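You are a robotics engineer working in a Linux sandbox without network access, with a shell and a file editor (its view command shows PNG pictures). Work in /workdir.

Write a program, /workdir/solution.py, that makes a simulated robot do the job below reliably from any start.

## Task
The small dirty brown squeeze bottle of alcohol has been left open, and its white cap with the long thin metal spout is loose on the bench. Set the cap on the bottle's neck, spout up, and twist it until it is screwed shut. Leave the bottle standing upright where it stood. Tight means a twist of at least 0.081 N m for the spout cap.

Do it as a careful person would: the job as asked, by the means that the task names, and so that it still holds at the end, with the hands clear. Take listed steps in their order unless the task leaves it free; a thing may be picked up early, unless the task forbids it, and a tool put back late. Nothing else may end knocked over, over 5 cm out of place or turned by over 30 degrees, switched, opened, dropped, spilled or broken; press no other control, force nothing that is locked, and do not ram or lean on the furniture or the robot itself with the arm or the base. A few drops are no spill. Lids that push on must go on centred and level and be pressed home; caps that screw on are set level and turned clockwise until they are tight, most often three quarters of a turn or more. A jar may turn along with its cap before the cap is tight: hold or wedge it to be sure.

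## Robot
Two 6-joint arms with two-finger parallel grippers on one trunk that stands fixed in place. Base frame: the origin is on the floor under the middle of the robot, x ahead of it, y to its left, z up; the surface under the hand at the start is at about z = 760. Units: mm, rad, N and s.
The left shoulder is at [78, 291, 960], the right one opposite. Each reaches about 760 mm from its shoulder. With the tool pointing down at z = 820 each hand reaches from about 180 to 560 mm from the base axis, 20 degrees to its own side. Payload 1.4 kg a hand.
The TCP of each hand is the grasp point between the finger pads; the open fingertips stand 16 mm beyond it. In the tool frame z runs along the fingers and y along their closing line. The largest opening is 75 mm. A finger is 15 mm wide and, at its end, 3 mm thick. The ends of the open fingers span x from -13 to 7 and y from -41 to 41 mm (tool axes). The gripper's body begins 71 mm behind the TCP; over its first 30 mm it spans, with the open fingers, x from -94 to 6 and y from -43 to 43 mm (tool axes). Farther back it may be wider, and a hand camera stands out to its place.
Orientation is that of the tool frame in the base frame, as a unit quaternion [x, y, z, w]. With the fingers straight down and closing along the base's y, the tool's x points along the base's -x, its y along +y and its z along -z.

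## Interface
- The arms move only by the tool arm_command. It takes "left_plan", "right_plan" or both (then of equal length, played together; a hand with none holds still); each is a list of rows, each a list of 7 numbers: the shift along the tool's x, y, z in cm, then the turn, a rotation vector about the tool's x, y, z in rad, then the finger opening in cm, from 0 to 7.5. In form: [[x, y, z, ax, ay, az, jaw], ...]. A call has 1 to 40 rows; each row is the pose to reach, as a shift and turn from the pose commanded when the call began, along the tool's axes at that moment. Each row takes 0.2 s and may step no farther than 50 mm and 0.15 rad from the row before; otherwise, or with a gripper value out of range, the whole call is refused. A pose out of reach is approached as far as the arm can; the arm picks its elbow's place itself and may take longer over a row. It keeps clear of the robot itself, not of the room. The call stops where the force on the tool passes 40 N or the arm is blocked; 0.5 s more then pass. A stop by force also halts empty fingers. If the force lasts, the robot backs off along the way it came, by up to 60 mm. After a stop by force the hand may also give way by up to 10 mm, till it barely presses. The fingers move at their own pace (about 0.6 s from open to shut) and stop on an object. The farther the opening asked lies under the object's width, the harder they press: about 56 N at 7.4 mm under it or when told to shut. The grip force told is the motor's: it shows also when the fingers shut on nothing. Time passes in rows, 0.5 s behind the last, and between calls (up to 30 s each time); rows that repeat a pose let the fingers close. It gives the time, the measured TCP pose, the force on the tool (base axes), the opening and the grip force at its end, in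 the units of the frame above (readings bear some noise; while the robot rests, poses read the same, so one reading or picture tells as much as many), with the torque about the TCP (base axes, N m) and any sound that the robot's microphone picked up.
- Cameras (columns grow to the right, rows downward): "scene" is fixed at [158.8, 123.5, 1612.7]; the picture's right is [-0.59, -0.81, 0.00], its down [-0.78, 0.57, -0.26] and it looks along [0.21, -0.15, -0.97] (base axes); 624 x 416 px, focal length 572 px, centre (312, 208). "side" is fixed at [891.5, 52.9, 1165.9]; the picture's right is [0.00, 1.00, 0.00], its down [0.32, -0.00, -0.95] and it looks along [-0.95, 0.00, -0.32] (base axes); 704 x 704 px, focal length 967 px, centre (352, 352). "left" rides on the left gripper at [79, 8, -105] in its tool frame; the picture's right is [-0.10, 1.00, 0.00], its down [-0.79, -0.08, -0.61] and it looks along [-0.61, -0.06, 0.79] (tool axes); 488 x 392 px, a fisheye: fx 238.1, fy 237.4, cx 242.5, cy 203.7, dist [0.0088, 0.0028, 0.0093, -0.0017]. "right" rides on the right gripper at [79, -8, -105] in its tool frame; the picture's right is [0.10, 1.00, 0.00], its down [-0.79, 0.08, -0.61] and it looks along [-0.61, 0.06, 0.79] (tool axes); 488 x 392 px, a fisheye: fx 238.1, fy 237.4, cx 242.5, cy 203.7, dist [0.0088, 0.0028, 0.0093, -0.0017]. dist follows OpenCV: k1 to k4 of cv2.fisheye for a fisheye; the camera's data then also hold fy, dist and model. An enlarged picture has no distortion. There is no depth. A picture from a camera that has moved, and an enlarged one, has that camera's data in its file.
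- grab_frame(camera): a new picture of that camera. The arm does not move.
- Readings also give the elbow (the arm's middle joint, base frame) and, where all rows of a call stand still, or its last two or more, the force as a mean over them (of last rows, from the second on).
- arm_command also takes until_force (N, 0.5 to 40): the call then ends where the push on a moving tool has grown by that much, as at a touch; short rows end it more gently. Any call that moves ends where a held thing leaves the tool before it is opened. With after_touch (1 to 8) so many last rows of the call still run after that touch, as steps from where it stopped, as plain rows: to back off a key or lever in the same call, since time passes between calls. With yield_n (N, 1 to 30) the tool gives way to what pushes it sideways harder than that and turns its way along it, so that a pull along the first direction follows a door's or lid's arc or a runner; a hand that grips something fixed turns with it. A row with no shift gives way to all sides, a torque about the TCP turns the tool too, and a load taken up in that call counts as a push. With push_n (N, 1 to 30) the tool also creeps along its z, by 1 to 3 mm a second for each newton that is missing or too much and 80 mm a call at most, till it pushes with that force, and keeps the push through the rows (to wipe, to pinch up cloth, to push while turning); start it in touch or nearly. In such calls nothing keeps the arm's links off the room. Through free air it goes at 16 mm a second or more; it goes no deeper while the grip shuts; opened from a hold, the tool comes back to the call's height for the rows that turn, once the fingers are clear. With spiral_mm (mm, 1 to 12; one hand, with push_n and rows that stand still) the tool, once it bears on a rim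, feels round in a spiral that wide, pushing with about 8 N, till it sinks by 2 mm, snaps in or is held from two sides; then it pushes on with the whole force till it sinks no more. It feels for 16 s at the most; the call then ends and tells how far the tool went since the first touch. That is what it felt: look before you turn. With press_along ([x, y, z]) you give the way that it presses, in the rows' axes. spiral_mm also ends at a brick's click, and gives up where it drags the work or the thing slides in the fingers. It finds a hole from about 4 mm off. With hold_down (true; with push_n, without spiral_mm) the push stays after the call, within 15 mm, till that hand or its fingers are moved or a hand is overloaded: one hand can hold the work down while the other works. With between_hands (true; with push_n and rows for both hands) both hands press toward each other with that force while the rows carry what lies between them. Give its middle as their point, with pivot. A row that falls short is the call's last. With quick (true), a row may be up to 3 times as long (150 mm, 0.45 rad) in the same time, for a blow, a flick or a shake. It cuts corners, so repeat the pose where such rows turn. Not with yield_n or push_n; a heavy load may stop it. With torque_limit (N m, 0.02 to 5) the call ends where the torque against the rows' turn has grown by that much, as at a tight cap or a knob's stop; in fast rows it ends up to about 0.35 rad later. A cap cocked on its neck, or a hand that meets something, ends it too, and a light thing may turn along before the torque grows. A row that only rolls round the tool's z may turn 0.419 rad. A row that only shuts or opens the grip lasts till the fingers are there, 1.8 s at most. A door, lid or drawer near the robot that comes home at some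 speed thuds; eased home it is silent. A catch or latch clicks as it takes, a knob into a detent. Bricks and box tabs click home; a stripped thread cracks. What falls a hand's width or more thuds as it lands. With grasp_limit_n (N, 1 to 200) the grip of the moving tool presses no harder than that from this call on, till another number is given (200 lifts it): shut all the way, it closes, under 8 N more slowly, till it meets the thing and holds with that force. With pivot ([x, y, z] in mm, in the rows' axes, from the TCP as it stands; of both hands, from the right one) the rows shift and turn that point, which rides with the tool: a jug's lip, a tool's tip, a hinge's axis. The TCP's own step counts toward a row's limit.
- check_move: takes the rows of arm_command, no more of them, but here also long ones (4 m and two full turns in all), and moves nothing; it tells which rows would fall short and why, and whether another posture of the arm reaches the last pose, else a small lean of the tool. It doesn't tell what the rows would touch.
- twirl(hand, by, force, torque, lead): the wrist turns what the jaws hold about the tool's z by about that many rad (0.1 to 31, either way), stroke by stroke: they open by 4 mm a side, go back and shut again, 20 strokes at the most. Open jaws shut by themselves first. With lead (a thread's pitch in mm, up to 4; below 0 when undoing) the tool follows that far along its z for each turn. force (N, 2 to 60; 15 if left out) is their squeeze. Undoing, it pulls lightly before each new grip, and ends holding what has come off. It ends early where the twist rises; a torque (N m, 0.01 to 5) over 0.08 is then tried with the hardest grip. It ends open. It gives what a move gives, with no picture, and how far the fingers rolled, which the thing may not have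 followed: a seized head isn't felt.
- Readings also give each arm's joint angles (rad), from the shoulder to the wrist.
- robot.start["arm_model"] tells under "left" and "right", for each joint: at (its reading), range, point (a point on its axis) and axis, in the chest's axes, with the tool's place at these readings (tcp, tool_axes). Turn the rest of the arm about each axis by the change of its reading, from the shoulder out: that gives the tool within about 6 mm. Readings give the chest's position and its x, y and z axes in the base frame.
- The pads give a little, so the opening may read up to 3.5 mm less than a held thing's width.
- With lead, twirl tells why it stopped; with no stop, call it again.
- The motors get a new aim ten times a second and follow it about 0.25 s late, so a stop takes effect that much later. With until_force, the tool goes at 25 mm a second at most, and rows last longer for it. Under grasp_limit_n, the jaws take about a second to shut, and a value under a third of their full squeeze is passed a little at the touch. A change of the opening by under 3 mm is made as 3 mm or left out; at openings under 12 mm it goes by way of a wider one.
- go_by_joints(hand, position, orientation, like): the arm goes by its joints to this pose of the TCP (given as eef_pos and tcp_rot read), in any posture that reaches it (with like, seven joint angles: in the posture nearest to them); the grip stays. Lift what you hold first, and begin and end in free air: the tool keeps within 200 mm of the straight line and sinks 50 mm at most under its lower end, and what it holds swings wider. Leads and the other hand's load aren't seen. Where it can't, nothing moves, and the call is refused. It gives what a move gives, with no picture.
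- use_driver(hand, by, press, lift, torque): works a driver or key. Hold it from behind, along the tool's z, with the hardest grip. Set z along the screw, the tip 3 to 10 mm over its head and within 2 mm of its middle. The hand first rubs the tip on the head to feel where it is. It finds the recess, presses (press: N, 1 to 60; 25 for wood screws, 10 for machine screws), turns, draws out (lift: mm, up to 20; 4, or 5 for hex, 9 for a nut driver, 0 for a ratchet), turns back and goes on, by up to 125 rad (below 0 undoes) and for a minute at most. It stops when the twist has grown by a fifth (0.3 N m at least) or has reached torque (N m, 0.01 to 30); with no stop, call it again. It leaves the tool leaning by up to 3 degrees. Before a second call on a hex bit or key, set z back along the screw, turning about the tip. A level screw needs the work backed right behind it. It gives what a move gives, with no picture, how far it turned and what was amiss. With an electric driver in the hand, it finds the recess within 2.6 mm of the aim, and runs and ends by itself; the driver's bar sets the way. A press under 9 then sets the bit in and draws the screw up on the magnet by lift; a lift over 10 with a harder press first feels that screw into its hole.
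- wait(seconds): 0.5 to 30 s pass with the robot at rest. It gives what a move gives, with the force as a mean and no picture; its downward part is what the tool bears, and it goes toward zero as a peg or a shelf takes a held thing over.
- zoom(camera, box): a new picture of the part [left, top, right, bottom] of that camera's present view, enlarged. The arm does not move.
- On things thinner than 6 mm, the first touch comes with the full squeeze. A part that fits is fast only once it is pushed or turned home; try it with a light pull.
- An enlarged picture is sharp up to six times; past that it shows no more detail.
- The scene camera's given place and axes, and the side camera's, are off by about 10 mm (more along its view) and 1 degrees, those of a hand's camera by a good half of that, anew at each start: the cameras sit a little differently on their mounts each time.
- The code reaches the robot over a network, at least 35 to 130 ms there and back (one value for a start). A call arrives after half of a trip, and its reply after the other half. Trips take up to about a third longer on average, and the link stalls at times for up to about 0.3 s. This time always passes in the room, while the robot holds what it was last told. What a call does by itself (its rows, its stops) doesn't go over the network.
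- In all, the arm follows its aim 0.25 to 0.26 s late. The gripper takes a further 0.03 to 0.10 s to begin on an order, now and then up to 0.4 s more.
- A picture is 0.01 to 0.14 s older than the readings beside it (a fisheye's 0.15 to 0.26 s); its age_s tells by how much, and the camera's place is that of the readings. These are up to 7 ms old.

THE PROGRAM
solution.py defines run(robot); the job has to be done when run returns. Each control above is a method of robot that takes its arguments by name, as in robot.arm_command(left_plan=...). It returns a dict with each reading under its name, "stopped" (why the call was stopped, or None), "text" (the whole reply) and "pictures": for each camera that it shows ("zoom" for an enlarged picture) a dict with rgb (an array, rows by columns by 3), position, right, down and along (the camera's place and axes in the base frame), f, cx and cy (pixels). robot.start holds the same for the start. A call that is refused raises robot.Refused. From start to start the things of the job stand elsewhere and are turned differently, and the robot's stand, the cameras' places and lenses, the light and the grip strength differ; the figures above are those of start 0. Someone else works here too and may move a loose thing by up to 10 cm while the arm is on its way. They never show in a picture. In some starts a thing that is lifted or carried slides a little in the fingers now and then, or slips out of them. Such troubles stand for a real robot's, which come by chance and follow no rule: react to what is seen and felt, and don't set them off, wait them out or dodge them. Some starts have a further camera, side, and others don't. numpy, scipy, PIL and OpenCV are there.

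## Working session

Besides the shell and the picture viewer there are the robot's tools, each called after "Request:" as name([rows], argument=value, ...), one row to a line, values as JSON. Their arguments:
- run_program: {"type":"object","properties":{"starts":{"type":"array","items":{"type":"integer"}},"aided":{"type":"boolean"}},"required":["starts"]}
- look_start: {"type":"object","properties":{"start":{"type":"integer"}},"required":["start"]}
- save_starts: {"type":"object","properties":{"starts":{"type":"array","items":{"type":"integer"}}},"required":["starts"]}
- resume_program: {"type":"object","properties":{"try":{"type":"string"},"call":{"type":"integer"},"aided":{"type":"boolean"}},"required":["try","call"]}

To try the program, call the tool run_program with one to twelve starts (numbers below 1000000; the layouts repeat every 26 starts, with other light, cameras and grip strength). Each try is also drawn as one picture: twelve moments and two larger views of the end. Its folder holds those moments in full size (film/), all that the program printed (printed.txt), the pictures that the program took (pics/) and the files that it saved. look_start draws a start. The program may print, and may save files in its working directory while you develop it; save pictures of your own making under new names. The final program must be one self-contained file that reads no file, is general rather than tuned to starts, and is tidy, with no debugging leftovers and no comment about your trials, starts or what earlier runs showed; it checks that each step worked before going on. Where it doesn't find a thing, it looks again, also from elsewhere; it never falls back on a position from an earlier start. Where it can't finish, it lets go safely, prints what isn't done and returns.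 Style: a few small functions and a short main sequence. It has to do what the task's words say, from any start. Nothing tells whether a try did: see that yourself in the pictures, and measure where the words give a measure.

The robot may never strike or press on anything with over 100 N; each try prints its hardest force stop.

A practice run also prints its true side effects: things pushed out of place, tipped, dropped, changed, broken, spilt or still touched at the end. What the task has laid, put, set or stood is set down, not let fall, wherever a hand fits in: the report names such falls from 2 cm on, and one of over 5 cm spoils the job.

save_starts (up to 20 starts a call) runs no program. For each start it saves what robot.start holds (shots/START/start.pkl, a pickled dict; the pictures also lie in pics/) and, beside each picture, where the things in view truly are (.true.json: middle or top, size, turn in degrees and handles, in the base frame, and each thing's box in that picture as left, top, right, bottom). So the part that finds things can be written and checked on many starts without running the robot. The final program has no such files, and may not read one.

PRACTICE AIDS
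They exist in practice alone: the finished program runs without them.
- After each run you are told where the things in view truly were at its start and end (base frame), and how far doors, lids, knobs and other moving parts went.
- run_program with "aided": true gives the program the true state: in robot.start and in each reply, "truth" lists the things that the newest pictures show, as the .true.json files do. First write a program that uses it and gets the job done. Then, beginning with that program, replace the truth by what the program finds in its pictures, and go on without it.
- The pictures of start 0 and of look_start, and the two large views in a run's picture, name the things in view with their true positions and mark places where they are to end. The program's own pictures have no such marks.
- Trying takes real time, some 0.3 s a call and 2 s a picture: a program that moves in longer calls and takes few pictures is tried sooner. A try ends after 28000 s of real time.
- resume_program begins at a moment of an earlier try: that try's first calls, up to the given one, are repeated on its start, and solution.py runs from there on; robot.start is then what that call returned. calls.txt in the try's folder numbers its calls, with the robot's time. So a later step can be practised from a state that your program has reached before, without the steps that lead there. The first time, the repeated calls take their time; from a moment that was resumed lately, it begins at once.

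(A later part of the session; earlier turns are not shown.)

Request:
run_program(starts=[2116,2117,2118,2119,2120,2121,2122,2123,2124,2125,2126,2127])

```text
start 2116: the program ran to its end; ended at 328 s after 239 calls; force stops 0; side effects: none; picture: runs/068_start2116/film.png
truly, at the start (base frame, mm): alcohol squeeze bottle middle [459.0, -126.0, 802.0], turned -14.0 degrees; spout cap middle [360.0, 10.0, 782.0], turned 90.0 degrees; bottle side middle [473.0, -129.0, 797.0], slid to -0.0 (shut 0.0, open 5.0); star screwdriver middle [547.0, 74.0, 822.0], turned 90.0 degrees; flat screwdriver middle [547.0, 98.0, 822.0], turned 90.0 degrees; three-wing screwdriver middle [547.0, 122.0, 822.0], turned 90.0 degrees; screwdriver rack middle [545.0, 85.0, 794.0], turned 90.0 degrees; customer phone middle [585.0, -195.0, 764.0], turned 92.0 degrees; customer phone middle [582.0, -108.0, 764.0], turned 88.0 degrees; bit case lid middle [582.0, -315.0, 780.0], turned to -0.0 degrees (shut 0.0, open 110.0); bit case middle [580.0, -315.0, 769.0], turned 90.0 degrees; bottle cap middle [610.0, 215.0, 872.0], turned 30.0 degrees; replacement battery middle [585.0, -20.0, 762.0], turned 93.0 degrees; solder reel middle [560.0, -420.0, 774.0], turned 110.0 degrees; alcohol refill bottle middle [610.0, 215.0, 817.0], turned 30.0 degrees; jar lid middle [675.0, -290.0, 832.0], turned 100.0 degrees
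truly, at the end (base frame, mm): alcohol squeeze bottle middle [456.0, -123.0, 802.0], turned -10.0 degrees; spout cap middle [456.0, -123.0, 867.0], turned 173.0 degrees; bottle side middle [470.0, -126.0, 797.0], slid to -0.0 (shut 0.0, open 5.0); soldering iron middle [555.0, 383.0, 798.0], turned 90.0 degrees; solder reel middle [560.0, -420.0, 774.0], turned 110.0 degrees; three-wing screwdriver middle [547.0, 122.0, 822.0], turned 90.0 degrees; iron rest middle [555.0, 410.0, 781.0], turned 90.0 degrees; bit case lid middle [582.0, -315.0, 780.0], turned to -0.0 degrees (shut 0.0, open 110.0); bottle cap middle [610.0, 215.0, 872.0], turned 30.0 degrees; bit case middle [580.0, -315.0, 769.0], turned 90.0 degrees; flat screwdriver middle [547.0, 98.0, 822.0], turned 90.0 degrees; bottle cap middle [640.0, 295.0, 892.0], turned 30.0 degrees; star screwdriver middle [547.0, 74.0, 822.0], turned 90.0 degrees; alcohol refill bottle middle [610.0, 215.0, 817.0], turned 30.0 degrees; screwdriver rack middle [545.0, 85.0, 794.0], turned 90.0 degrees; distilled water bottle middle [640.0, 295.0, 827.0], turned 30.0 degrees
truly, parts that move: bottle side slides from 0 (shut) to 5 (open) mm: -0 at the start, -0 to 2.5 on the way, -0 at the end; bit case lid turns from 0 (shut) to 110 (open) degrees: -0 at the start, -0 to -0 on the way, -0 at the end
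Done: the cap is screwed tight and the bottle stands where it stood.

start 2117: the program ran to its end; ended at 432 s after 305 calls; force stops 0; side effects: none; picture: runs/068_start2117/film.png
truly, at the start (base frame, mm): alcohol squeeze bottle middle [441.0, -57.0, 802.0], turned 177.0 degrees; spout cap middle [410.0, 60.0, 782.0], turned 90.0 degrees; bottle side middle [427.0, -56.0, 797.0], slid to -0.0 (shut 0.0, open 5.0); star screwdriver middle [597.0, 124.0, 822.0], turned 90.0 degrees; flat screwdriver middle [597.0, 148.0, 822.0], turned 90.0 degrees; three-wing screwdriver middle [597.0, 172.0, 822.0], turned 90.0 degrees; screwdriver rack middle [595.0, 135.0, 794.0], turned 90.0 degrees; bit case lid middle [631.0, -265.0, 780.0], turned to -0.0 degrees (shut 0.0, open 110.0); customer phone middle [635.0, -145.0, 764.0], turned 92.0 degrees; bit case middle [630.0, -265.0, 769.0], turned 90.0 degrees; replacement battery middle [635.0, 30.0, 762.0], turned 93.0 degrees; customer phone middle [632.0, -58.0, 764.0], turned 88.0 degrees
truly, at the end (base frame, mm): alcohol squeeze bottle middle [443.0, -58.0, 802.0], turned 135.0 degrees; spout cap middle [443.0, -58.0, 867.0], turned 119.0 degrees; bottle side middle [433.0, -48.0, 797.0], slid to -0.0 (shut 0.0, open 5.0); solder reel middle [610.0, -370.0, 774.0], turned 110.0 degrees; three-wing screwdriver middle [597.0, 172.0, 822.0], turned 90.0 degrees; flat screwdriver middle [597.0, 148.0, 822.0], turned 90.0 degrees; soldering iron middle [605.0, 433.0, 798.0], turned 90.0 degrees; star screwdriver middle [597.0, 124.0, 822.0], turned 90.0 degrees; bit case lid middle [631.0, -265.0, 780.0], turned to -0.0 degrees (shut 0.0, open 110.0); bottle cap middle [660.0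, 265.0, 872.0], turned 30.0 degrees; bit case middle [630.0, -265.0, 769.0], turned 90.0 degrees; screwdriver rack middle [595.0, 135.0, 794.0], turned 90.0 degrees; iron rest middle [605.0, 460.0, 781.0], turned 90.0 degrees; alcohol refill bottle middle [660.0, 265.0, 817.0], turned 30.0 degrees; bottle cap middle [690.0, 345.0, 892.0], turned 30.0 degrees; distilled water bottle middle [690.0, 345.0, 827.0], turned 30.0 degrees
truly, parts that move: bottle side slides from 0 (shut) to 5 (open) mm: -0 at the start, -0 to 2.4 on the way, -0 at the end; bit case lid turns from 0 (shut) to 110 (open) degrees: -0 at the start, -0 to -0 on the way, -0 at the end
Done: the cap is screwed tight and the bottle stands where it stood.

start 2118: the program ran to its end; ended at 415 s after 309 calls; force stops 0; side effects: none; picture: runs/068_start2118/film.png
truly, at the start (base frame, mm): alcohol squeeze bottle middle [418.0, 23.0, 802.0], turned -131.0 degrees; spout cap middle [360.0, 60.0, 782.0], turned 90.0 degrees; bottle side middle [409.0, 12.0, 797.0], slid to -0.0 (shut 0.0, open 5.0); star screwdriver middle [547.0, 124.0, 822.0], turned 90.0 degrees; flat screwdriver middle [547.0, 148.0, 822.0], turned 90.0 degrees; three-wing screwdriver middle [547.0, 172.0, 822.0], turned 90.0 degrees; screwdriver rack middle [545.0, 135.0, 794.0], turned 90.0 degrees; bottle cap middle [610.0, 265.0, 872.0], turned 30.0 degrees; replacement battery middle [585.0, 30.0, 762.0], turned 93.0 degrees; alcohol refill bottle middle [610.0, 265.0, 817.0], turned 30.0 degrees; customer phone middle [582.0, -58.0, 764.0], turned 88.0 degrees; customer phone middle [585.0, -145.0, 764.0], turned 92.0 degrees; bottle cap middle [640.0, 345.0, 892.0], turned 30.0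 degrees; parts tray middle [640.0, 155.0, 767.0], turned 90.0 degrees; bit case lid middle [582.0, -265.0, 780.0], turned to -0.0 degrees (shut 0.0, open 110.0); bit case middle [580.0, -265.0, 769.0], turned 90.0 degrees
truly, at the end (base frame, mm): alcohol squeeze bottle middle [421.0, 23.0, 802.0], turned -176.0 degrees; three-wing screwdriver middle [547.0, 172.0, 822.0], turned 90.0 degrees; soldering iron middle [555.0, 433.0, 798.0], turned 90.0 degrees; bottle cap middle [610.0, 265.0, 872.0], turned 30.0 degrees; flat screwdriver middle [547.0, 148.0, 822.0], turned 90.0 degrees; iron rest middle [555.0, 460.0, 781.0], turned 90.0 degrees; solder reel middle [560.0, -370.0, 774.0], turned 110.0 degrees; spout cap middle [421.0, 23.0, 867.0], turned 136.0 degrees; star screwdriver middle [547.0, 124.0, 822.0], turned 90.0 degrees; bottle cap middle [640.0, 345.0, 892.0], turned 30.0 degrees; alcohol refill bottle middle [610.0, 265.0, 817.0], turned 30.0 degrees; screwdriver rack middle [545.0, 135.0, 794.0], turned 90.0 degrees; bit case lid middle [582.0, -265.0, 780.0], turned to -0.0 degrees (shut 0.0, open 110.0); bottle side middle [407.0, 22.0, 797.0], slid to -0.0 (shut 0.0, open 5.0); bit case middle [580.0, -265.0, 769.0], turned 90.0 degrees; distilled water bottle middle [640.0, 345.0, 827.0], turned 30.0 degrees
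truly, parts that move: bottle side slides from 0 (shut) to 5 (open) mm: -0 at the start, -0 to 2.4 on the way, -0 at the end; bit case lid turns from 0 (shut) to 110 (open) degrees: -0 at the start, -0 to -0 on the way, -0 at the end
Done: the cap is screwed tight and the bottle stands where it stood.

start 2119: the program ran to its end; ended at 326 s after 245 calls; force stops 0; side effects: none; picture: runs/068_start2119/film.png
truly, at the start (base frame, mm): alcohol squeeze bottle middle [482.0, -54.0, 802.0], turned -73.0 degrees; bottle side middle [486.0, -68.0, 797.0], slid to -0.0 (shut 0.0, open 5.0); spout cap middle [460.0, 10.0, 782.0], turned 90.0 degrees; star screwdriver middle [647.0, 74.0, 822.0], turned 90.0 degrees; flat screwdriver middle [647.0, 98.0, 822.0], turned 90.0 degrees; three-wing screwdriver middle [647.0, 122.0, 822.0], turned 90.0 degrees; screwdriver rack middle [645.0, 85.0, 794.0], turned 90.0 degrees; customer phone middle [682.0, -108.0, 764.0], turned 88.0 degrees
truly, at the end (base frame, mm): alcohol squeeze bottle middle [486.0, -54.0, 802.0], turned -70.0 degrees; spout cap middle [486.0, -54.0, 867.0], turned 164.0 degrees; bottle side middle [491.0, -68.0, 797.0], slid to -0.0 (shut 0.0, open 5.0); soldering iron middle [655.0, 383.0, 798.0], turned 90.0 degrees; iron rest middle [655.0, 410.0, 781.0], turned 90.0 degrees; three-wing screwdriver middle [647.0, 122.0, 822.0], turned 90.0 degrees; solder reel middle [660.0, -420.0, 774.0], turned 110.0 degrees; flat screwdriver middle [647.0, 98.0, 822.0], turned 90.0 degrees
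truly, parts that move: bottle side slides from 0 (shut) to 5 (open) mm: -0 at the start, -0 to -0 on the way, -0 at the end; bit case lid turns from 0 (shut) to 110 (open) degrees: -0 at the start, -0 to -0 on the way, -0 at the end
Done: the cap is screwed tight and the bottle stands where it stood.

start 2120: the program ran to its end; ended at 405 s after 293 calls; force stops 0; side effects: none; picture: runs/068_start2120/film.png
truly, at the start (base frame, mm): alcohol squeeze bottle middle [433.0, -57.0, 802.0], turned 177.0 degrees; bottle side middle [419.0, -56.0, 797.0], slid to -0.0 (shut 0.0, open 5.0); spout cap middle [360.0, -40.0, 782.0], turned 90.0 degrees; flat screwdriver middle [547.0, 48.0, 822.0], turned 90.0 degrees; three-wing screwdriver middle [547.0, 72.0, 822.0], turned 90.0 degrees; star screwdriver middle [547.0, 24.0, 822.0], turned 90.0 degrees; screwdriver rack middle [545.0, 35.0, 794.0], turned 90.0 degrees; customer phone middle [582.0, -158.0, 764.0], turned 88.0 degrees; bottle cap middle [610.0, 165.0, 872.0], turned 30.0 degrees; customer phone middle [585.0, -245.0, 764.0], turned 92.0 degrees; replacement battery middle [585.0, -70.0, 762.0], turned 93.0 degrees; alcohol refill bottle middle [610.0, 165.0, 817.0], turned 30.0 degrees; bit case lid middle [582.0, -365.0, 780.0], turned to -0.0 degrees (shut 0.0, open 110.0); bit case middle [580.0, -365.0, 769.0], turned 90.0 degrees; bottle cap middle [640.0, 245.0, 892.0], turned 30.0 degrees; parts tray middle [640.0, 55.0, 767.0], turned 90.0 degrees
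truly, at the end (base frame, mm): alcohol squeeze bottle middle [435.0, -58.0, 802.0], turned 165.0 degrees; soldering iron middle [555.0, 333.0, 798.0], turned 90.0 degrees; spout cap middle [435.0, -58.0, 867.0], turned 169.0 degrees; iron rest middle [555.0, 360.0, 781.0], turned 90.0 degrees; bottle side middle [421.0, -55.0, 797.0], slid to -0.0 (shut 0.0, open 5.0); bit case lid middle [582.0, -365.0, 780.0], turned to -0.0 degrees (shut 0.0, open 110.0); bit case middle [580.0, -365.0, 769.0], turned 90.0 degrees; solder reel middle [560.0, -470.0, 774.0], turned 110.0 degrees; bottle cap middle [640.0, 245.0, 892.0], turned 30.0 degrees; customer phone middle [585.0, -245.0, 764.0], turned 92.0 degrees; bottle cap middle [610.0, 165.0, 872.0], turned 30.0 degrees; soldering dial middle [647.0, 451.0, 844.0], turned to 0.0 degrees (shut 0.0, open 180.0); three-wing screwdriver middle [547.0, 72.0, 822.0], turned 90.0 degrees; distilled water bottle middle [640.0, 245.0, 827.0], turned 30.0 degrees; alcohol refill bottle middle [610.0, 165.0, 817.0], turned 30.0 degrees; customer phone middle [582.0, -158.0, 764.0], turned 88.0 degrees
truly, parts that move: bottle side slides from 0 (shut) to 5 (open) mm: -0 at the start, -0 to 2.2 on the way, -0 at the end; bit case lid turns from 0 (shut) to 110 (open) degrees: -0 at the start, -0 to -0 on the way, -0 at the end; soldering dial turns from 0 (shut) to 180 (open) degrees: 0 at the start, 0 to 0 on the way, 0 at the end
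Done: the cap is screwed tight and the bottle stands where it stood.

start 2121: the program ran to its end; ended at 396 s after 298 calls; force stops 0; side effects: none; picture: runs/068_start2121/film.png
truly, at the start (base frame, mm): alcohol squeeze bottle middle [464.0, -200.0, 802.0], turned 177.0 degrees; spout cap middle [360.0, -40.0, 782.0], turned 90.0 degrees; bottle side middle [450.0, -199.0, 797.0], slid to -0.0 (shut 0.0, open 5.0); star screwdriver middle [547.0, 24.0, 822.0], turned 90.0 degrees; flat screwdriver middle [547.0, 48.0, 822.0], turned 90.0 degrees; three-wing screwdriver middle [547.0, 72.0, 822.0], turned 90.0 degrees; screwdriver rack middle [545.0, 35.0, 794.0], turned 90.0 degrees; bit case lid middle [581.0, -365.0, 780.0], turned to -0.0 degrees (shut 0.0, open 110.0); bit case middle [580.0, -365.0, 769.0], turned 90.0 degrees; customer phone middle [585.0, -245.0, 764.0], turned 92.0 degrees; solder reel middle [560.0, -470.0, 774.0], turned 110.0 degrees; customer phone middle [582.0, -158.0, 764.0], turned 88.0 degrees; bottle cap middle [610.0, 165.0, 872.0], turned 30.0 degrees; jar lid middle [675.0, -340.0, 832.0], turned 100.0 degrees; replacement battery middle [585.0, -70.0, 762.0], turned 93.0 degrees; waste solvent jar middle [675.0, -340.0, 797.0], turned 100.0 degrees
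truly, at the end (base frame, mm): alcohol squeeze bottle middle [468.0, -204.0, 802.0], turned 149.0 degrees; spout cap middle [468.0, -204.0, 867.0], turned 133.0 degrees; bottle side middle [456.0, -197.0, 797.0], slid to -0.0 (shut 0.0, open 5.0); bit case lid middle [581.0, -365.0, 780.0], turned to -0.0 degrees (shut 0.0, open 110.0); solder reel middle [560.0, -470.0, 774.0], turned 110.0 degrees; bit case middle [580.0, -365.0, 769.0], turned 90.0 degrees; bottle cap middle [610.0, 165.0, 872.0], turned 30.0 degrees; customer phone middle [585.0, -245.0, 764.0], turned 92.0 degrees; bottle cap middle [640.0, 245.0, 892.0], turned 30.0 degrees; three-wing screwdriver middle [547.0, 72.0, 822.0], turned 90.0 degrees; alcohol refill bottle middle [610.0, 165.0, 817.0], turned 30.0 degrees; distilled water bottle middle [640.0, 245.0, 827.0], turned 30.0 degrees; flat screwdriver middle [547.0, 48.0, 822.0], turned 90.0 degrees; customer phone middle [582.0, -158.0, 764.0], turned 88.0 degrees; soldering dial middle [647.0, 451.0, 844.0], turned to 0.0 degrees (shut 0.0, open 180.0); star screwdriver middle [547.0, 24.0, 822.0], turned 90.0 degrees
truly, parts that move: bottle side slides from 0 (shut) to 5 (open) mm: -0 at the start, -0 to 2.6 on the way, -0 at the end; bit case lid turns from 0 (shut) to 110 (open) degrees: -0 at the start, -0 to -0 on the way, -0 at the end; soldering dial turns from 0 (shut) to 180 (open) degrees: 0 at the start, 0 to 0 on the way, 0 at the end
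Done: the cap is screwed tight and the bottle stands where it stood.

start 2122: the program ran to its end; ended at 410 s after 302 calls; force stops 0; side effects: none; picture: runs/068_start2122/film.png
truly, at the start (base frame, mm): alcohol squeeze bottle middle [445.0, -69.0, 802.0], turned 167.0 degrees; bottle side middle [431.0, -66.0, 797.0], slid to -0.0 (shut 0.0, open 5.0); spout cap middle [360.0, -40.0, 782.0], turned 90.0 degrees; three-wing screwdriver middle [547.0, 72.0, 822.0], turned 90.0 degrees; flat screwdriver middle [547.0, 48.0, 822.0], turned 90.0 degrees; star screwdriver middle [547.0, 24.0, 822.0], turned 90.0 degrees; screwdriver rack middle [545.0, 35.0, 794.0], turned 90.0 degrees; customer phone middle [582.0, -158.0, 764.0], turned 88.0 degrees; customer phone middle [585.0, -245.0, 764.0], turned 92.0 degrees; bottle cap middle [610.0, 165.0, 872.0], turned 30.0 degrees; replacement battery middle [585.0, -70.0, 762.0], turned 93.0 degrees; bit case lid middle [582.0, -365.0, 780.0], turned to -0.0 degrees (shut 0.0, open 110.0); alcohol refill bottle middle [610.0, 165.0, 817.0], turned 30.0 degrees; bit case middle [580.0, -365.0, 769.0], turned 90.0 degrees; bottle cap middle [640.0, 245.0, 892.0], turned 30.0 degrees
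truly, at the end (base frame, mm): alcohol squeeze bottle middle [448.0, -73.0, 802.0], turned 163.0 degrees; soldering iron middle [555.0, 333.0, 798.0], turned 90.0 degrees; spout cap middle [448.0, -73.0, 867.0], turned 168.0 degrees; iron rest middle [555.0, 360.0, 781.0], turned 90.0 degrees; bottle side middle [434.0, -69.0, 797.0], slid to -0.0 (shut 0.0, open 5.0); bit case lid middle [582.0, -365.0, 780.0], turned to -0.0 degrees (shut 0.0, open 110.0); bit case middle [580.0, -365.0, 769.0], turned 90.0 degrees; solder reel middle [560.0, -470.0, 774.0], turned 110.0 degrees; bottle cap middle [640.0, 245.0, 892.0], turned 30.0 degrees; customer phone middle [585.0, -245.0, 764.0], turned 92.0 degrees; bottle cap middle [610.0, 165.0, 872.0], turned 30.0 degrees; three-wing screwdriver middle [547.0, 72.0, 822.0], turned 90.0 degrees; distilled water bottle middle [640.0, 245.0, 827.0], turned 30.0 degrees; soldering dial middle [647.0, 451.0, 844.0], turned to 0.0 degrees (shut 0.0, open 180.0); alcohol refill bottle middle [610.0, 165.0, 817.0], turned 30.0 degrees; customer phone middle [582.0, -158.0, 764.0], turned 88.0 degrees
truly, parts that move: bottle side slides from 0 (shut) to 5 (open) mm: -0 at the start, -0 to 2.3 on the way, -0 at the end; bit case lid turns from 0 (shut) to 110 (open) degrees: -0 at the start, -0 to -0 on the way, -0 at the end; soldering dial turns from 0 (shut) to 180 (open) degrees: 0 at the start, 0 to 0 on the way, 0 at the end
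Done: the cap is screwed tight and the bottle stands where it stood.

start 2123: the program ran to its end; ended at 336 s after 240 calls; force stops 0; side effects: none; picture: runs/068_start2123/film.png
truly, at the start (base frame, mm): alcohol squeeze bottle middle [412.0, -9.0, 802.0], turned 125.0 degrees; spout cap middle [360.0, 10.0, 782.0], turned 90.0 degrees; bottle side middle [404.0, 3.0, 797.0], slid to -0.0 (shut 0.0, open 5.0); star screwdriver middle [547.0, 74.0, 822.0], turned 90.0 degrees; flat screwdriver middle [547.0, 98.0, 822.0], turned 90.0 degrees; three-wing screwdriver middle [547.0, 122.0, 822.0], turned 90.0 degrees; screwdriver rack middle [545.0, 85.0, 794.0], turned 90.0 degrees; bottle cap middle [610.0, 215.0, 872.0], turned 30.0 degrees; customer phone middle [582.0, -108.0, 764.0], turned 88.0 degrees; replacement battery middle [585.0, -20.0, 762.0], turned 93.0 degrees; alcohol refill bottle middle [610.0, 215.0, 817.0], turned 30.0 degrees; customer phone middle [585.0, -195.0, 764.0], turned 92.0 degrees; bottle cap middle [640.0, 295.0, 892.0], turned 30.0 degrees
truly, at the end (base frame, mm): alcohol squeeze bottle middle [412.0, -11.0, 802.0], turned 119.0 degrees; soldering iron middle [555.0, 383.0, 798.0], turned 90.0 degrees; iron rest middle [555.0, 410.0, 781.0], turned 90.0 degrees; solder reel middle [560.0, -420.0, 774.0], turned 110.0 degrees; bit case lid middle [582.0, -315.0, 780.0], turned to -0.0 degrees (shut 0.0, open 110.0); bottle cap middle [610.0, 215.0, 872.0], turned 30.0 degrees; three-wing screwdriver middle [547.0, 122.0, 822.0], turned 90.0 degrees; bit case middle [580.0, -315.0, 769.0], turned 90.0 degrees; bottle cap middle [640.0, 295.0, 892.0], turned 30.0 degrees; spout cap middle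 [412.0, -11.0, 867.0], turned -178.0 degrees; flat screwdriver middle [547.0, 98.0, 822.0], turned 90.0 degrees; alcohol refill bottle middle [610.0, 215.0, 817.0], turned 30.0 degrees; bottle side middle [405.0, 2.0, 797.0], slid to -0.0 (shut 0.0, open 5.0); distilled water bottle middle [640.0, 295.0, 827.0], turned 30.0 degrees; star screwdriver middle [547.0, 74.0, 822.0], turned 90.0 degrees; customer phone middle [585.0, -195.0, 764.0], turned 92.0 degrees
truly, parts that move: bottle side slides from 0 (shut) to 5 (open) mm: -0 at the start, -0 to -0 on the way, -0 at the end; bit case lid turns from 0 (shut) to 110 (open) degrees: -0 at the start, -0 to -0 on the way, -0 at the end
Done: the cap is screwed tight and the bottle stands where it stood.

start 2124: the program ran to its end; ended at 352 s after 264 calls; force stops 0; side effects: none; picture: runs/068_start2124/film.png
truly, at the start (base frame, mm): alcohol squeeze bottle middle [497.0, -229.0, 802.0], turned -47.0 degrees; spout cap middle [410.0, -40.0, 782.0], turned 90.0 degrees; bottle side middle [507.0, -239.0, 797.0], slid to -0.0 (shut 0.0, open 5.0); flat screwdriver middle [597.0, 48.0, 822.0], turned 90.0 degrees; star screwdriver middle [597.0, 24.0, 822.0], turned 90.0 degrees; three-wing screwdriver middle [597.0, 72.0, 822.0], turned 90.0 degrees; screwdriver rack middle [595.0, 35.0, 794.0], turned 90.0 degrees; bit case lid middle [631.0, -365.0, 780.0], turned to -0.0 degrees (shut 0.0, open 110.0); customer phone middle [635.0, -245.0, 764.0], turned 92.0 degrees; bit case middle [630.0, -365.0, 769.0], turned 90.0 degrees; customer phone middle [632.0, -158.0, 764.0], turned 88.0 degrees; bottle cap middle [660.0, 165.0, 872.0], turned 30.0 degrees; solder reel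 middle [610.0, -470.0, 774.0], turned 110.0 degrees
truly, at the end (base frame, mm): alcohol squeeze bottle middle [499.0, -227.0, 802.0], turned -33.0 degrees; spout cap middle [499.0, -227.0, 867.0], turned 156.0 degrees; bottle side middle [511.0, -235.0, 797.0], slid to -0.0 (shut 0.0, open 5.0); soldering iron middle [605.0, 333.0, 798.0], turned 90.0 degrees; iron rest middle [605.0, 360.0, 781.0], turned 90.0 degrees; bit case lid middle [631.0, -365.0, 780.0], turned to -0.0 degrees (shut 0.0, open 110.0); bit case middle [630.0, -365.0, 769.0], turned 90.0 degrees; solder reel middle [610.0, -470.0, 774.0], turned 110.0 degrees; customer phone middle [635.0, -245.0, 764.0], turned 92.0 degrees; soldering iron cord middle [604.0, 542.0, 764.0]; bottle cap middle [690.0, 245.0, 892.0], turned 30.0 degrees; bottle cap middle [660.0, 165.0, 872.0], turned 30.0 degrees; three-wing screwdriver middle [597.0, 72.0, 822.0], turned 90.0 degrees; customer phone middle [632.0, -158.0, 764.0], turned 88.0 degrees; distilled water bottle middle [690.0, 245.0, 827.0], turned 30.0 degrees; soldering dial middle [697.0, 451.0, 844.0], turned to 0.0 degrees (shut 0.0, open 180.0)
truly, parts that move: bottle side slides from 0 (shut) to 5 (open) mm: -0 at the start, -0 to 2.2 on the way, -0 at the end; bit case lid turns from 0 (shut) to 110 (open) degrees: -0 at the start, -0 to -0 on the way, -0 at the end; soldering dial turns from 0 (shut) to 180 (open) degrees: 0 at the start, 0 to 0 on the way, 0 at the end
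Done: the cap is screwed tight and the bottle stands where it stood.

start 2125: the program ran to its end; ended at 319 s after 243 calls; force stops 0; side effects: none; picture: runs/068_start2125/film.png
truly, at the start (base frame, mm): alcohol squeeze bottle middle [426.0, -66.0, 802.0], turned 80.0 degrees; spout cap middle [360.0, 10.0, 782.0], turned 90.0 degrees; bottle side middle [429.0, -52.0, 797.0], slid to -0.0 (shut 0.0, open 5.0); star screwdriver middle [547.0, 74.0, 822.0], turned 90.0 degrees; flat screwdriver middle [547.0, 98.0, 822.0], turned 90.0 degrees; three-wing screwdriver middle [547.0, 122.0, 822.0], turned 90.0 degrees; screwdriver rack middle [545.0, 85.0, 794.0], turned 90.0 degrees; customer phone middle [582.0, -108.0, 764.0], turned 88.0 degrees; customer phone middle [585.0, -195.0, 764.0], turned 92.0 degrees; bottle cap middle [610.0, 215.0, 872.0], turned 30.0 degrees; replacement battery middle [585.0, -20.0, 762.0], turned 93.0 degrees; bit case lid middle [582.0, -315.0, 780.0], turned to -0.0 degrees (shut 0.0, open 110.0); bit case middle [580.0, -315.0, 769.0], turned 90.0 degrees; alcohol refill bottle middle [610.0, 215.0, 817.0], turned 30.0 degrees; parts tray middle [640.0, 105.0, 767.0], turned 90.0 degrees; solder reel middle [560.0, -420.0, 774.0], turned 110.0 degrees
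truly, at the end (base frame, mm): alcohol squeeze bottle middle [424.0, -68.0, 802.0], turned 81.0 degrees; spout cap middle [424.0, -68.0, 867.0], turned 176.0 degrees; bottle side middle [427.0, -54.0, 797.0], slid to -0.0 (shut 0.0, open 5.0); solder reel middle [560.0, -420.0, 774.0], turned 110.0 degrees; bit case lid middle [582.0, -315.0, 780.0], turned to -0.0 degrees (shut 0.0, open 110.0); bit case middle [580.0, -315.0, 769.0], turned 90.0 degrees; bottle cap middle [610.0, 215.0, 872.0], turned 30.0 degrees; three-wing screwdriver middle [547.0, 122.0, 822.0], turned 90.0 degrees; bottle cap middle [640.0, 295.0, 892.0], turned 30.0 degrees; flat screwdriver middle [547.0, 98.0, 822.0], turned 90.0 degrees; alcohol refill bottle middle [610.0, 215.0, 817.0], turned 30.0 degrees; customer phone middle [585.0, -195.0, 764.0], turned 92.0 degrees; distilled water bottle middle [640.0, 295.0, 827.0], turned 30.0 degrees; star screwdriver middle [547.0, 74.0, 822.0], turned 90.0 degrees; screwdriver rack middle [545.0, 85.0, 794.0], turned 90.0 degrees; soldering dial middle [647.0, 501.0, 844.0], turned to 0.0 degrees (shut 0.0, open 180.0)
truly, parts that move: bottle side slides from 0 (shut) to 5 (open) mm: -0 at the start, -0 to -0 on the way, -0 at the end; bit case lid turns from 0 (shut) to 110 (open) degrees: -0 at the start, -0 to -0 on the way, -0 at the end; soldering dial turns from 0 (shut) to 180 (open) degrees: 0 at the start, 0 to 0 on the way, 0 at the end
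Done: the cap is screwed tight and the bottle stands where it stood.

start 2126: the program ran to its end; ended at 337 s after 245 calls; force stops 0; side effects: none; picture: runs/068_start2126/film.png
truly, at the start (base frame, mm): alcohol squeeze bottle middle [436.0, -95.0, 802.0], turned 97.0 degrees; spout cap middle [410.0, 60.0, 782.0], turned 90.0 degrees; bottle side middle [434.0, -81.0, 797.0], slid to -0.0 (shut 0.0, open 5.0); star screwdriver middle [597.0, 124.0, 822.0], turned 90.0 degrees; flat screwdriver middle [597.0, 148.0, 822.0], turned 90.0 degrees; three-wing screwdriver middle [597.0, 172.0, 822.0], turned 90.0 degrees; screwdriver rack middle [595.0, 135.0, 794.0], turned 90.0 degrees; bit case lid middle [632.0, -265.0, 780.0], turned to -0.0 degrees (shut 0.0, open 110.0); customer phone middle [635.0, -145.0, 764.0], turned 92.0 degrees; bit case middle [630.0, -265.0, 769.0], turned 90.0 degrees; replacement battery middle [635.0, 30.0, 762.0], turned 93.0 degrees; solder reel middle [610.0, -370.0, 774.0], turned 110.0 degrees; customer phone middle [632.0, -58.0, 764.0], turned 88.0 degrees
truly, at the end (base frame, mm): alcohol squeeze bottle middle [435.0, -92.0, 802.0], turned 87.0 degrees; spout cap middle [435.0, -92.0, 867.0], turned 154.0 degrees; bottle side middle [435.0, -78.0, 797.0], slid to -0.0 (shut 0.0, open 5.0); three-wing screwdriver middle [597.0, 172.0, 822.0], turned 90.0 degrees; solder reel middle [610.0, -370.0, 774.0], turned 110.0 degrees; flat screwdriver middle [597.0, 148.0, 822.0], turned 90.0 degrees; soldering iron middle [605.0, 433.0, 798.0], turned 90.0 degrees; star screwdriver middle [597.0, 124.0, 822.0], turned 90.0 degrees; bit case lid middle [632.0, -265.0, 780.0], turned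 to -0.0 degrees (shut 0.0, open 110.0); iron rest middle [605.0, 460.0, 781.0], turned 90.0 degrees; bottle cap middle [660.0, 265.0, 872.0], turned 30.0 degrees; screwdriver rack middle [595.0, 135.0, 794.0], turned 90.0 degrees; bit case middle [630.0, -265.0, 769.0], turned 90.0 degrees; alcohol refill bottle middle [660.0, 265.0, 817.0], turned 30.0 degrees; bottle cap middle [690.0, 345.0, 892.0], turned 30.0 degrees
truly, parts that move: bottle side slides from 0 (shut) to 5 (open) mm: -0 at the start, -0 to -0 on the way, -0 at the end; bit case lid turns from 0 (shut) to 110 (open) degrees: -0 at the start, -0 to -0 on the way, -0 at the end
Done: the cap is screwed tight and the bottle stands where it stood.

start 2127: the program ran to its end; ended at 331 s after 244 calls; force stops 0; side effects: none; picture: runs/068_start2127/film.png
truly, at the start (base frame, mm): alcohol squeeze bottle middle [378.0, -40.0, 802.0], turned -20.0 degrees; bottle side middle [392.0, -45.0, 797.0], slid to -0.0 (shut 0.0, open 5.0); spout cap middle [360.0, 60.0, 782.0], turned 90.0 degrees; flat screwdriver middle [547.0, 148.0, 822.0], turned 90.0 degrees; star screwdriver middle [547.0, 124.0, 822.0], turned 90.0 degrees; three-wing screwdriver middle [547.0, 172.0, 822.0], turned 90.0 degrees; screwdriver rack middle [545.0, 135.0, 794.0], turned 90.0 degrees; bottle cap middle [610.0, 265.0, 872.0], turned 30.0 degrees; customer phone middle [585.0, -145.0, 764.0], turned 92.0 degrees; bit case lid middle [582.0, -265.0, 780.0], turned to -0.0 degrees (shut 0.0, open 110.0); customer phone middle [582.0, -58.0, 764.0], turned 88.0 degrees; bit case middle [580.0, -265.0, 769.0], turned 90.0 degrees; alcohol refill bottle middle [610.0, 265.0, 817.0],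 turned 30.0 degrees; replacement battery middle [585.0, 30.0, 762.0], turned 93.0 degrees; solder reel middle [560.0, -370.0, 774.0], turned 110.0 degrees; bottle cap middle [640.0, 345.0, 892.0], turned 30.0 degrees
truly, at the end (base frame, mm): alcohol squeeze bottle middle [375.0, -38.0, 802.0], turned -8.0 degrees; spout cap middle [375.0, -38.0, 867.0], turned -176.0 degrees; solder reel middle [560.0, -370.0, 774.0], turned 110.0 degrees; bottle side middle [389.0, -40.0, 797.0], slid to -0.0 (shut 0.0, open 5.0); three-wing screwdriver middle [547.0, 172.0, 822.0], turned 90.0 degrees; soldering iron middle [555.0, 433.0, 798.0], turned 90.0 degrees; flat screwdriver middle [547.0, 148.0, 822.0], turned 90.0 degrees; bit case lid middle [582.0, -265.0, 780.0], turned to -0.0 degrees (shut 0.0, open 110.0); bottle cap middle [610.0, 265.0, 872.0], turned 30.0 degrees; bit case middle [580.0, -265.0, 769.0], turned 90.0 degrees; iron rest middle [555.0, 460.0, 781.0], turned 90.0 degrees; star screwdriver middle [547.0, 124.0, 822.0], turned 90.0 degrees; screwdriver rack middle [545.0, 135.0, 794.0], turned 90.0 degrees; bottle cap middle [640.0, 345.0, 892.0], turned 30.0 degrees; alcohol refill bottle middle [610.0, 265.0, 817.0], turned 30.0 degrees; distilled water bottle middle [640.0, 345.0, 827.0], turned 30.0 degrees
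truly, parts that move: bottle side slides from 0 (shut) to 5 (open) mm: -0 at the start, -0 to 1.3 on the way, -0 at the end; bit case lid turns from 0 (shut) to 110 (open) degrees: -0 at the start, -0 to -0 on the way, -0 at the end
Done: the cap is screwed tight and the bottle stands where it stood.
```

```bash
cd /workdir && cat dev/wrap.py; cat ev.py; ls dev
```

```text
# ======================= development wrapper =======================
import pickle as _pk, time as _time
np.set_printoptions(precision=1,suppress=True,linewidth=200)
_LOG=[]; _OUT=[]; _FITS=[]
def say(*a): _OUT.append(f'[{len(_LOG)}] '+' '.join(str(x) for x in a))
def truth():
    for n,t,k,r,_ in _LOG[::-1]:
        if 'truth' in r: return {t['name']:t for t in r['truth']}
    return {}
def tr2():
    T=truth()
    if not T: return ''
    c,b,s=T.get('spout cap'),T.get('alcohol squeeze bottle'),T.get('bottle side')
    f=lambda t:'-' if t is None else f"{int(t['centre'][0])},{int(t['centre'][1])},{t['foot_top_z'][0]:.0f} y{t['yaw']:.0f} t{t['tilt']}"
    return '| cap '+f(c)+' bot '+f(b)+(f" s{s['now']}" if s else '')
class _Proxy:
    def __init__(s,r): s._r=r; s.start=r.start; s.Refused=r.Refused
    def __getattr__(s,name):
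        def call(**k):
            r=getattr(s._r,name)(**k)
            _LOG.append((name,name if name!='zoom' and name!='grab_frame' else name[0]+k['camera'],k,dict(r),None))
            x=[l[:130] for l in r['text'].split('\n') if l and name=='arm_command' and not l.startswith(('clock','left_','right_','chest','left joints','right joints','stops so far'))]
            if x: say('   !',x,tr2())
            return r
        return call
def _trace(owner,name,fmt):
    get=owner.__getitem__ if isinstance(owner,dict) else lambda n:getattr(owner,n)
    f=get(name)
    def g(*a,**k):
        n=len(_LOG); r=f(*a,**k); m=fmt(r,len(_LOG)-n,*a,**k)
        if m: say(m)
        return r
    if isinstance(owner,dict): owner[name]=g
    else: setattr(owner,name,g)
_trace(Hand,'look',lambda r,n,h:f'look {h.name[0]} {r is not None} dp {h.offset} dq {np.degrees(h.twist.as_rotvec())}')
_trace(Hand,'settle',lambda r,n,h,p,q,**k:f'settle {h.name[0]} n={n} e={h.error(p,q)[0]}')
_trace(Hand,'grip',lambda r,n,h,f,*a,**k:f'grip {h.name[0]} {r} {h.reading("grip_force")} {tr2()}')
_trace(Hand,'lower',lambda r,n,h,pl,*a,**k:f'lower {h.name[0]} n={n} e={h.place_of(h.load)-pl} F={h.reading("contact_force")} {tr2()}')
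_trace(Hand,'carry',lambda r,n,h,pl,*a,**k:f'carry {h.name[0]} n={n} e={h.place_of(h.load)-pl} {tr2()}')
_trace(Hand,'twist_about',lambda r,n,h,ax,ang,*a,**k:f'twist {"True" if "torque" in r else "Left" if r else "False"} tip {h.place_of(TIP)-ax} Tz {h.reading("torque")[2]:.2f} {tr2()}' if ang<0 and h.name=='left' else '' if h.name=='left' else f'swv {ang} {tr2()}')
_trace(Hand,'calibrate',lambda r,n,h,*a:f'mount {h.name} n={n} {h.mount[0]}')
_f=fit
def _fit(r,n,v,sh,foot,*a,**k):
    nm=[k for k,x in globals().items() if x is sh]
    if not nm: return f'fit {type(sh).__name__} {r[0]} {r[1]:.2f}'
    _FITS.append((len(_LOG),nm[0],v.position,v.rotation.as_quat(),foot,r))
    return f'fit {nm[0]} {r[0]} d={r[0]-foot} s={r[1]:.2f} {tr2()}'
_trace(globals(),'fit',_fit)
_trace(globals(),'find',lambda r,n,v,sh,*a:f'find {sh.name} {r}')
_F=Failed.__init__
def _fi(s,*a):
    _F(s,*a); say('FAILED',*a,tr2())
Failed.__init__=_fi
for _n in ('survey','take_cap','take_bottle','bring_bottle','steady_bottle','snug_cap','seat_cap','screw_cap','put_back','let_go','take_anew'):
    def _w(f,n):
        def g(*a,**k):
            say('=====',n,tr2()); return f(*a,**k)
        return g
    globals()[_n]=_w(globals()[_n],_n)
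_hc=has_caught
def has_caught(l,r):
    n=len(_LOG); z=l.pose()[0][2],r.pose()[0][2]; ok=_hc(l,r)
    L=[(x[3]['left_eef_pos'][2]+l.offset[2]-z[0],x[3]['right_eef_pos'][2]+r.offset[2]-z[1]) for x in _LOG[n:]]
    say('pull',ok,' '.join(f'{a:.1f}/{b:.1f}' for a,b in L),tr2()); return ok
_run=run
def run(robot):
    t=_time.time()
    try: _run(_Proxy(robot))
    except Exception as e:
        import traceback; say(traceback.format_exc()); print('EXC',repr(e))
    finally:
        say('end',tr2(),f'real {_time.time()-t:.0f}')
        open('trace.txt','w').write('\n'.join(_OUT)+'\n')
        _pk.dump((dict(robot.start),_LOG),open('log.pkl','wb')); _pk.dump(_FITS,open('fits.pkl','wb'))
import pickle,sys,glob,re,numpy as np
for d in sorted(sum([glob.glob(f'runs/{a}*') for a in sys.argv[1:]],[])):
    try: tr=open(d+'/trace.txt').read().split('\n')
    except Exception as e: print(d,'nolog'); continue
    pull=[l.split()[2] for l in tr if ' pull ' in l]
    tw=''.join('T' if 'twist True' in l else '.' for l in tr if ' twist ' in l)
    def rel(l):
        m=re.findall(r' y(-?\d+)',l); return int(m[0])-int(m[1]) if len(m)>1 else None
    a=[l for l in tr if '===== screw_cap' in l]; b=[l for l in tr if '===== put_back' in l]
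    tot=None
    if a and b and rel(a[0]) is not None and rel(b[-1]) is not None: tot=(rel(a[0])-rel(b[-1]))%360
    s=[float(x) for l in tr for x in re.findall(r' s(-?\d\.\d)$',l)]
    sc=[float(x) for l in tr if re.search(r'fit (CAP|RAISED_CAP|BOTTLE) ',l) and not re.search(r'760\. *\]',l) for x in re.findall(r's=(\d\.\d+)',l)]
    print(d[5:],'pull',*pull,tw,'rim turn',tot,'panel',max(s,default=None),'minscore',min(sc,default=None),tr[-2][:90])
    for l in tr:
        if ('   !' in l and 'torque grew' not in l) or 'FAILED' in l or 'Error' in l: print('     ',l[:220])
aid.py
base.py
e1.py
e10.py
e11.py
e2.py
e3.py
e4.py
e5.py
e6.py
e7.py
e8.py
e9.py
exp_slide.py
exp_tq.py
hand.py
hand2.py
kin.py
lib.py
loc.py
probe.py
probe2.py
prog_v1.py
prog_v10.py
prog_v11.py
prog_v2.py
prog_v3.py
prog_v4.py
prog_v5_swivel.py
prog_v6.py
prog_v7.py
prog_v8.py
prog_v9.py
shift.py
wrap.py
```

```bash
cd /workdir && cat dev/shift.py; grep -l "stale\|shifted\|SHIFT" runs/*/trace.txt runs/*/printed.txt 2>/dev/null | head -20
```

```text
# ---- development: the first sighting of each thing is off, as if it had been moved since
_sight=sight; _seen=set()
def sight(hand,shape):
    foot=_sight(hand,shape)
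    if shape not in _seen and shape is not CAPPED_BOTTLE:
        _seen.add(shape)
        rng=np.random.default_rng(int(abs(hand.rig.robot.start['left_eef_pos'][0]*10))+len(_seen))
        a=rng.uniform(0,2*np.pi); d=rng.choice([16,22,30,45,70,95])
        off=d*np.array([np.cos(a),np.sin(a),0])
        say('SHIFTED',shape.name,off); foot=foot+off
    return foot
runs/034_start52/trace.txt
runs/034_start53/trace.txt
runs/034_start54/trace.txt
runs/034_start57/trace.txt
runs/034_start58/trace.txt
runs/034_start60/trace.txt
runs/034_start64/trace.txt
runs/034_start65/trace.txt
```

```bash
cd /workdir && python3 ev.py 034 | cut -c1-170; cat prog.py dev/wrap.py dev/shift.py > solution.py && python3 -m py_compile solution.py && echo built
```

```text
034_start52 pull 2.1 ........TTTT rim turn 241 panel 0.1 minscore 0.14 [298] end | cap 402,17,844 y175 t0 bot 402,17,760 y73 t0 s-0.0 real 636
      [15] FAILED the cap is not where it was expected | cap 360,60,760 y90 t0 bot 403,17,760 y84 t0 s-0.0
      [54] FAILED the bottle is not where it was expected | cap 371,175,770 y108 t2 bot 403,17,760 y84 t0 s-0.0
034_start53 pull 1.5 .........TTTT rim turn 239 panel 2.2 minscore 0.12 [320] end | cap 413,-74,844 y161 t0 bot 413,-74,760 y27 t0 s-0.0 real 688
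      [15] FAILED the cap is not where it was expected | cap 360,-40,760 y90 t0 bot 415,-72,760 y49 t0 s-0.0
      [68] FAILED the bottle is not where it was expected | cap 374,159,772 y116 t3 bot 415,-72,760 y49 t0 s-0.0
034_start54 pull 1.7 ........TTTT rim turn 239 panel 1.5 minscore 0.08 [303] end | cap 454,-64,844 y-165 t0 bot 454,-64,760 y168 t0 s-0.0 real 669
      [15] FAILED the cap is not where it was expected | cap 360,-40,760 y90 t0 bot 451,-61,760 y147 t0 s-0.0
      [57] FAILED the bottle is not where it was expected | cap 370,151,772 y117 t0 bot 451,-61,760 y147 t0 s-0.0
034_start57 pull 1.9 .........TTTT rim turn 244 panel -0.0 minscore 0.1 [321] end | cap 399,-42,844 y168 t0 bot 399,-42,760 y-87 t0 s-0.0 real 664
      [15] FAILED the cap is not where it was expected | cap 360,60,760 y90 t0 bot 399,-44,760 y-83 t0 s-0.0
      [60] FAILED the bottle is not where it was expected | cap 374,162,776 y105 t1 bot 399,-44,760 y-83 t0 s-0.0
034_start58 pull 2.2 ........TTTT rim turn 238 panel 1.4 minscore 0.1 [299] end | cap 406,-63,844 y176 t0 bot 406,-63,760 y161 t0 s-0.0 real 661
      [15] FAILED the cap is not where it was expected | cap 360,60,760 y90 t0 bot 405,-62,760 y151 t0 s-0.0
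      [54] FAILED the bottle is not where it was expected | cap 374,163,771 y106 t2 bot 405,-62,760 y151 t0 s-0.0
034_start60 pull 1.7 ........TTTT rim turn 241 panel -0.0 minscore 0.11 [314] end | cap 412,-72,844 y-180 t0 bot 412,-72,760 y-47 t0 s-0.0 real 669
      [15] FAILED the cap is not where it was expected | cap 360,-40,760 y90 t0 bot 413,-67,760 y-50 t0 s-0.0
      [58] FAILED the bottle is not where it was expected | cap 373,167,774 y116 t1 bot 413,-67,760 y-50 t0 s-0.0
034_start64 pull 2.1 ........TT....TT rim turn 240 panel 2.4 minscore 0.08 [374] end | cap 416,24,844 y128 t0 bot 416,24,760 y178 t0 s-0.0 real 819
      [15] FAILED the cap is not where it was expected | cap 360,60,760 y90 t0 bot 418,23,760 y-131 t0 s-0.0
      [62] FAILED the bottle is not where it was expected | cap 376,160,773 y106 t0 bot 418,23,760 y-131 t0 s-0.0
034_start65 pull 2.4 .........TTTT rim turn 240 panel -0.0 minscore 0.13 [296] end | cap 482,-55,844 y170 t0 bot 482,-55,760 y-73 t0 s-0.0 real 602
      [37] FAILED the bottle is not where it was expected | cap 402,162,771 y106 t1 bot 482,-54,760 y-73 t0 s-0.0
built
```

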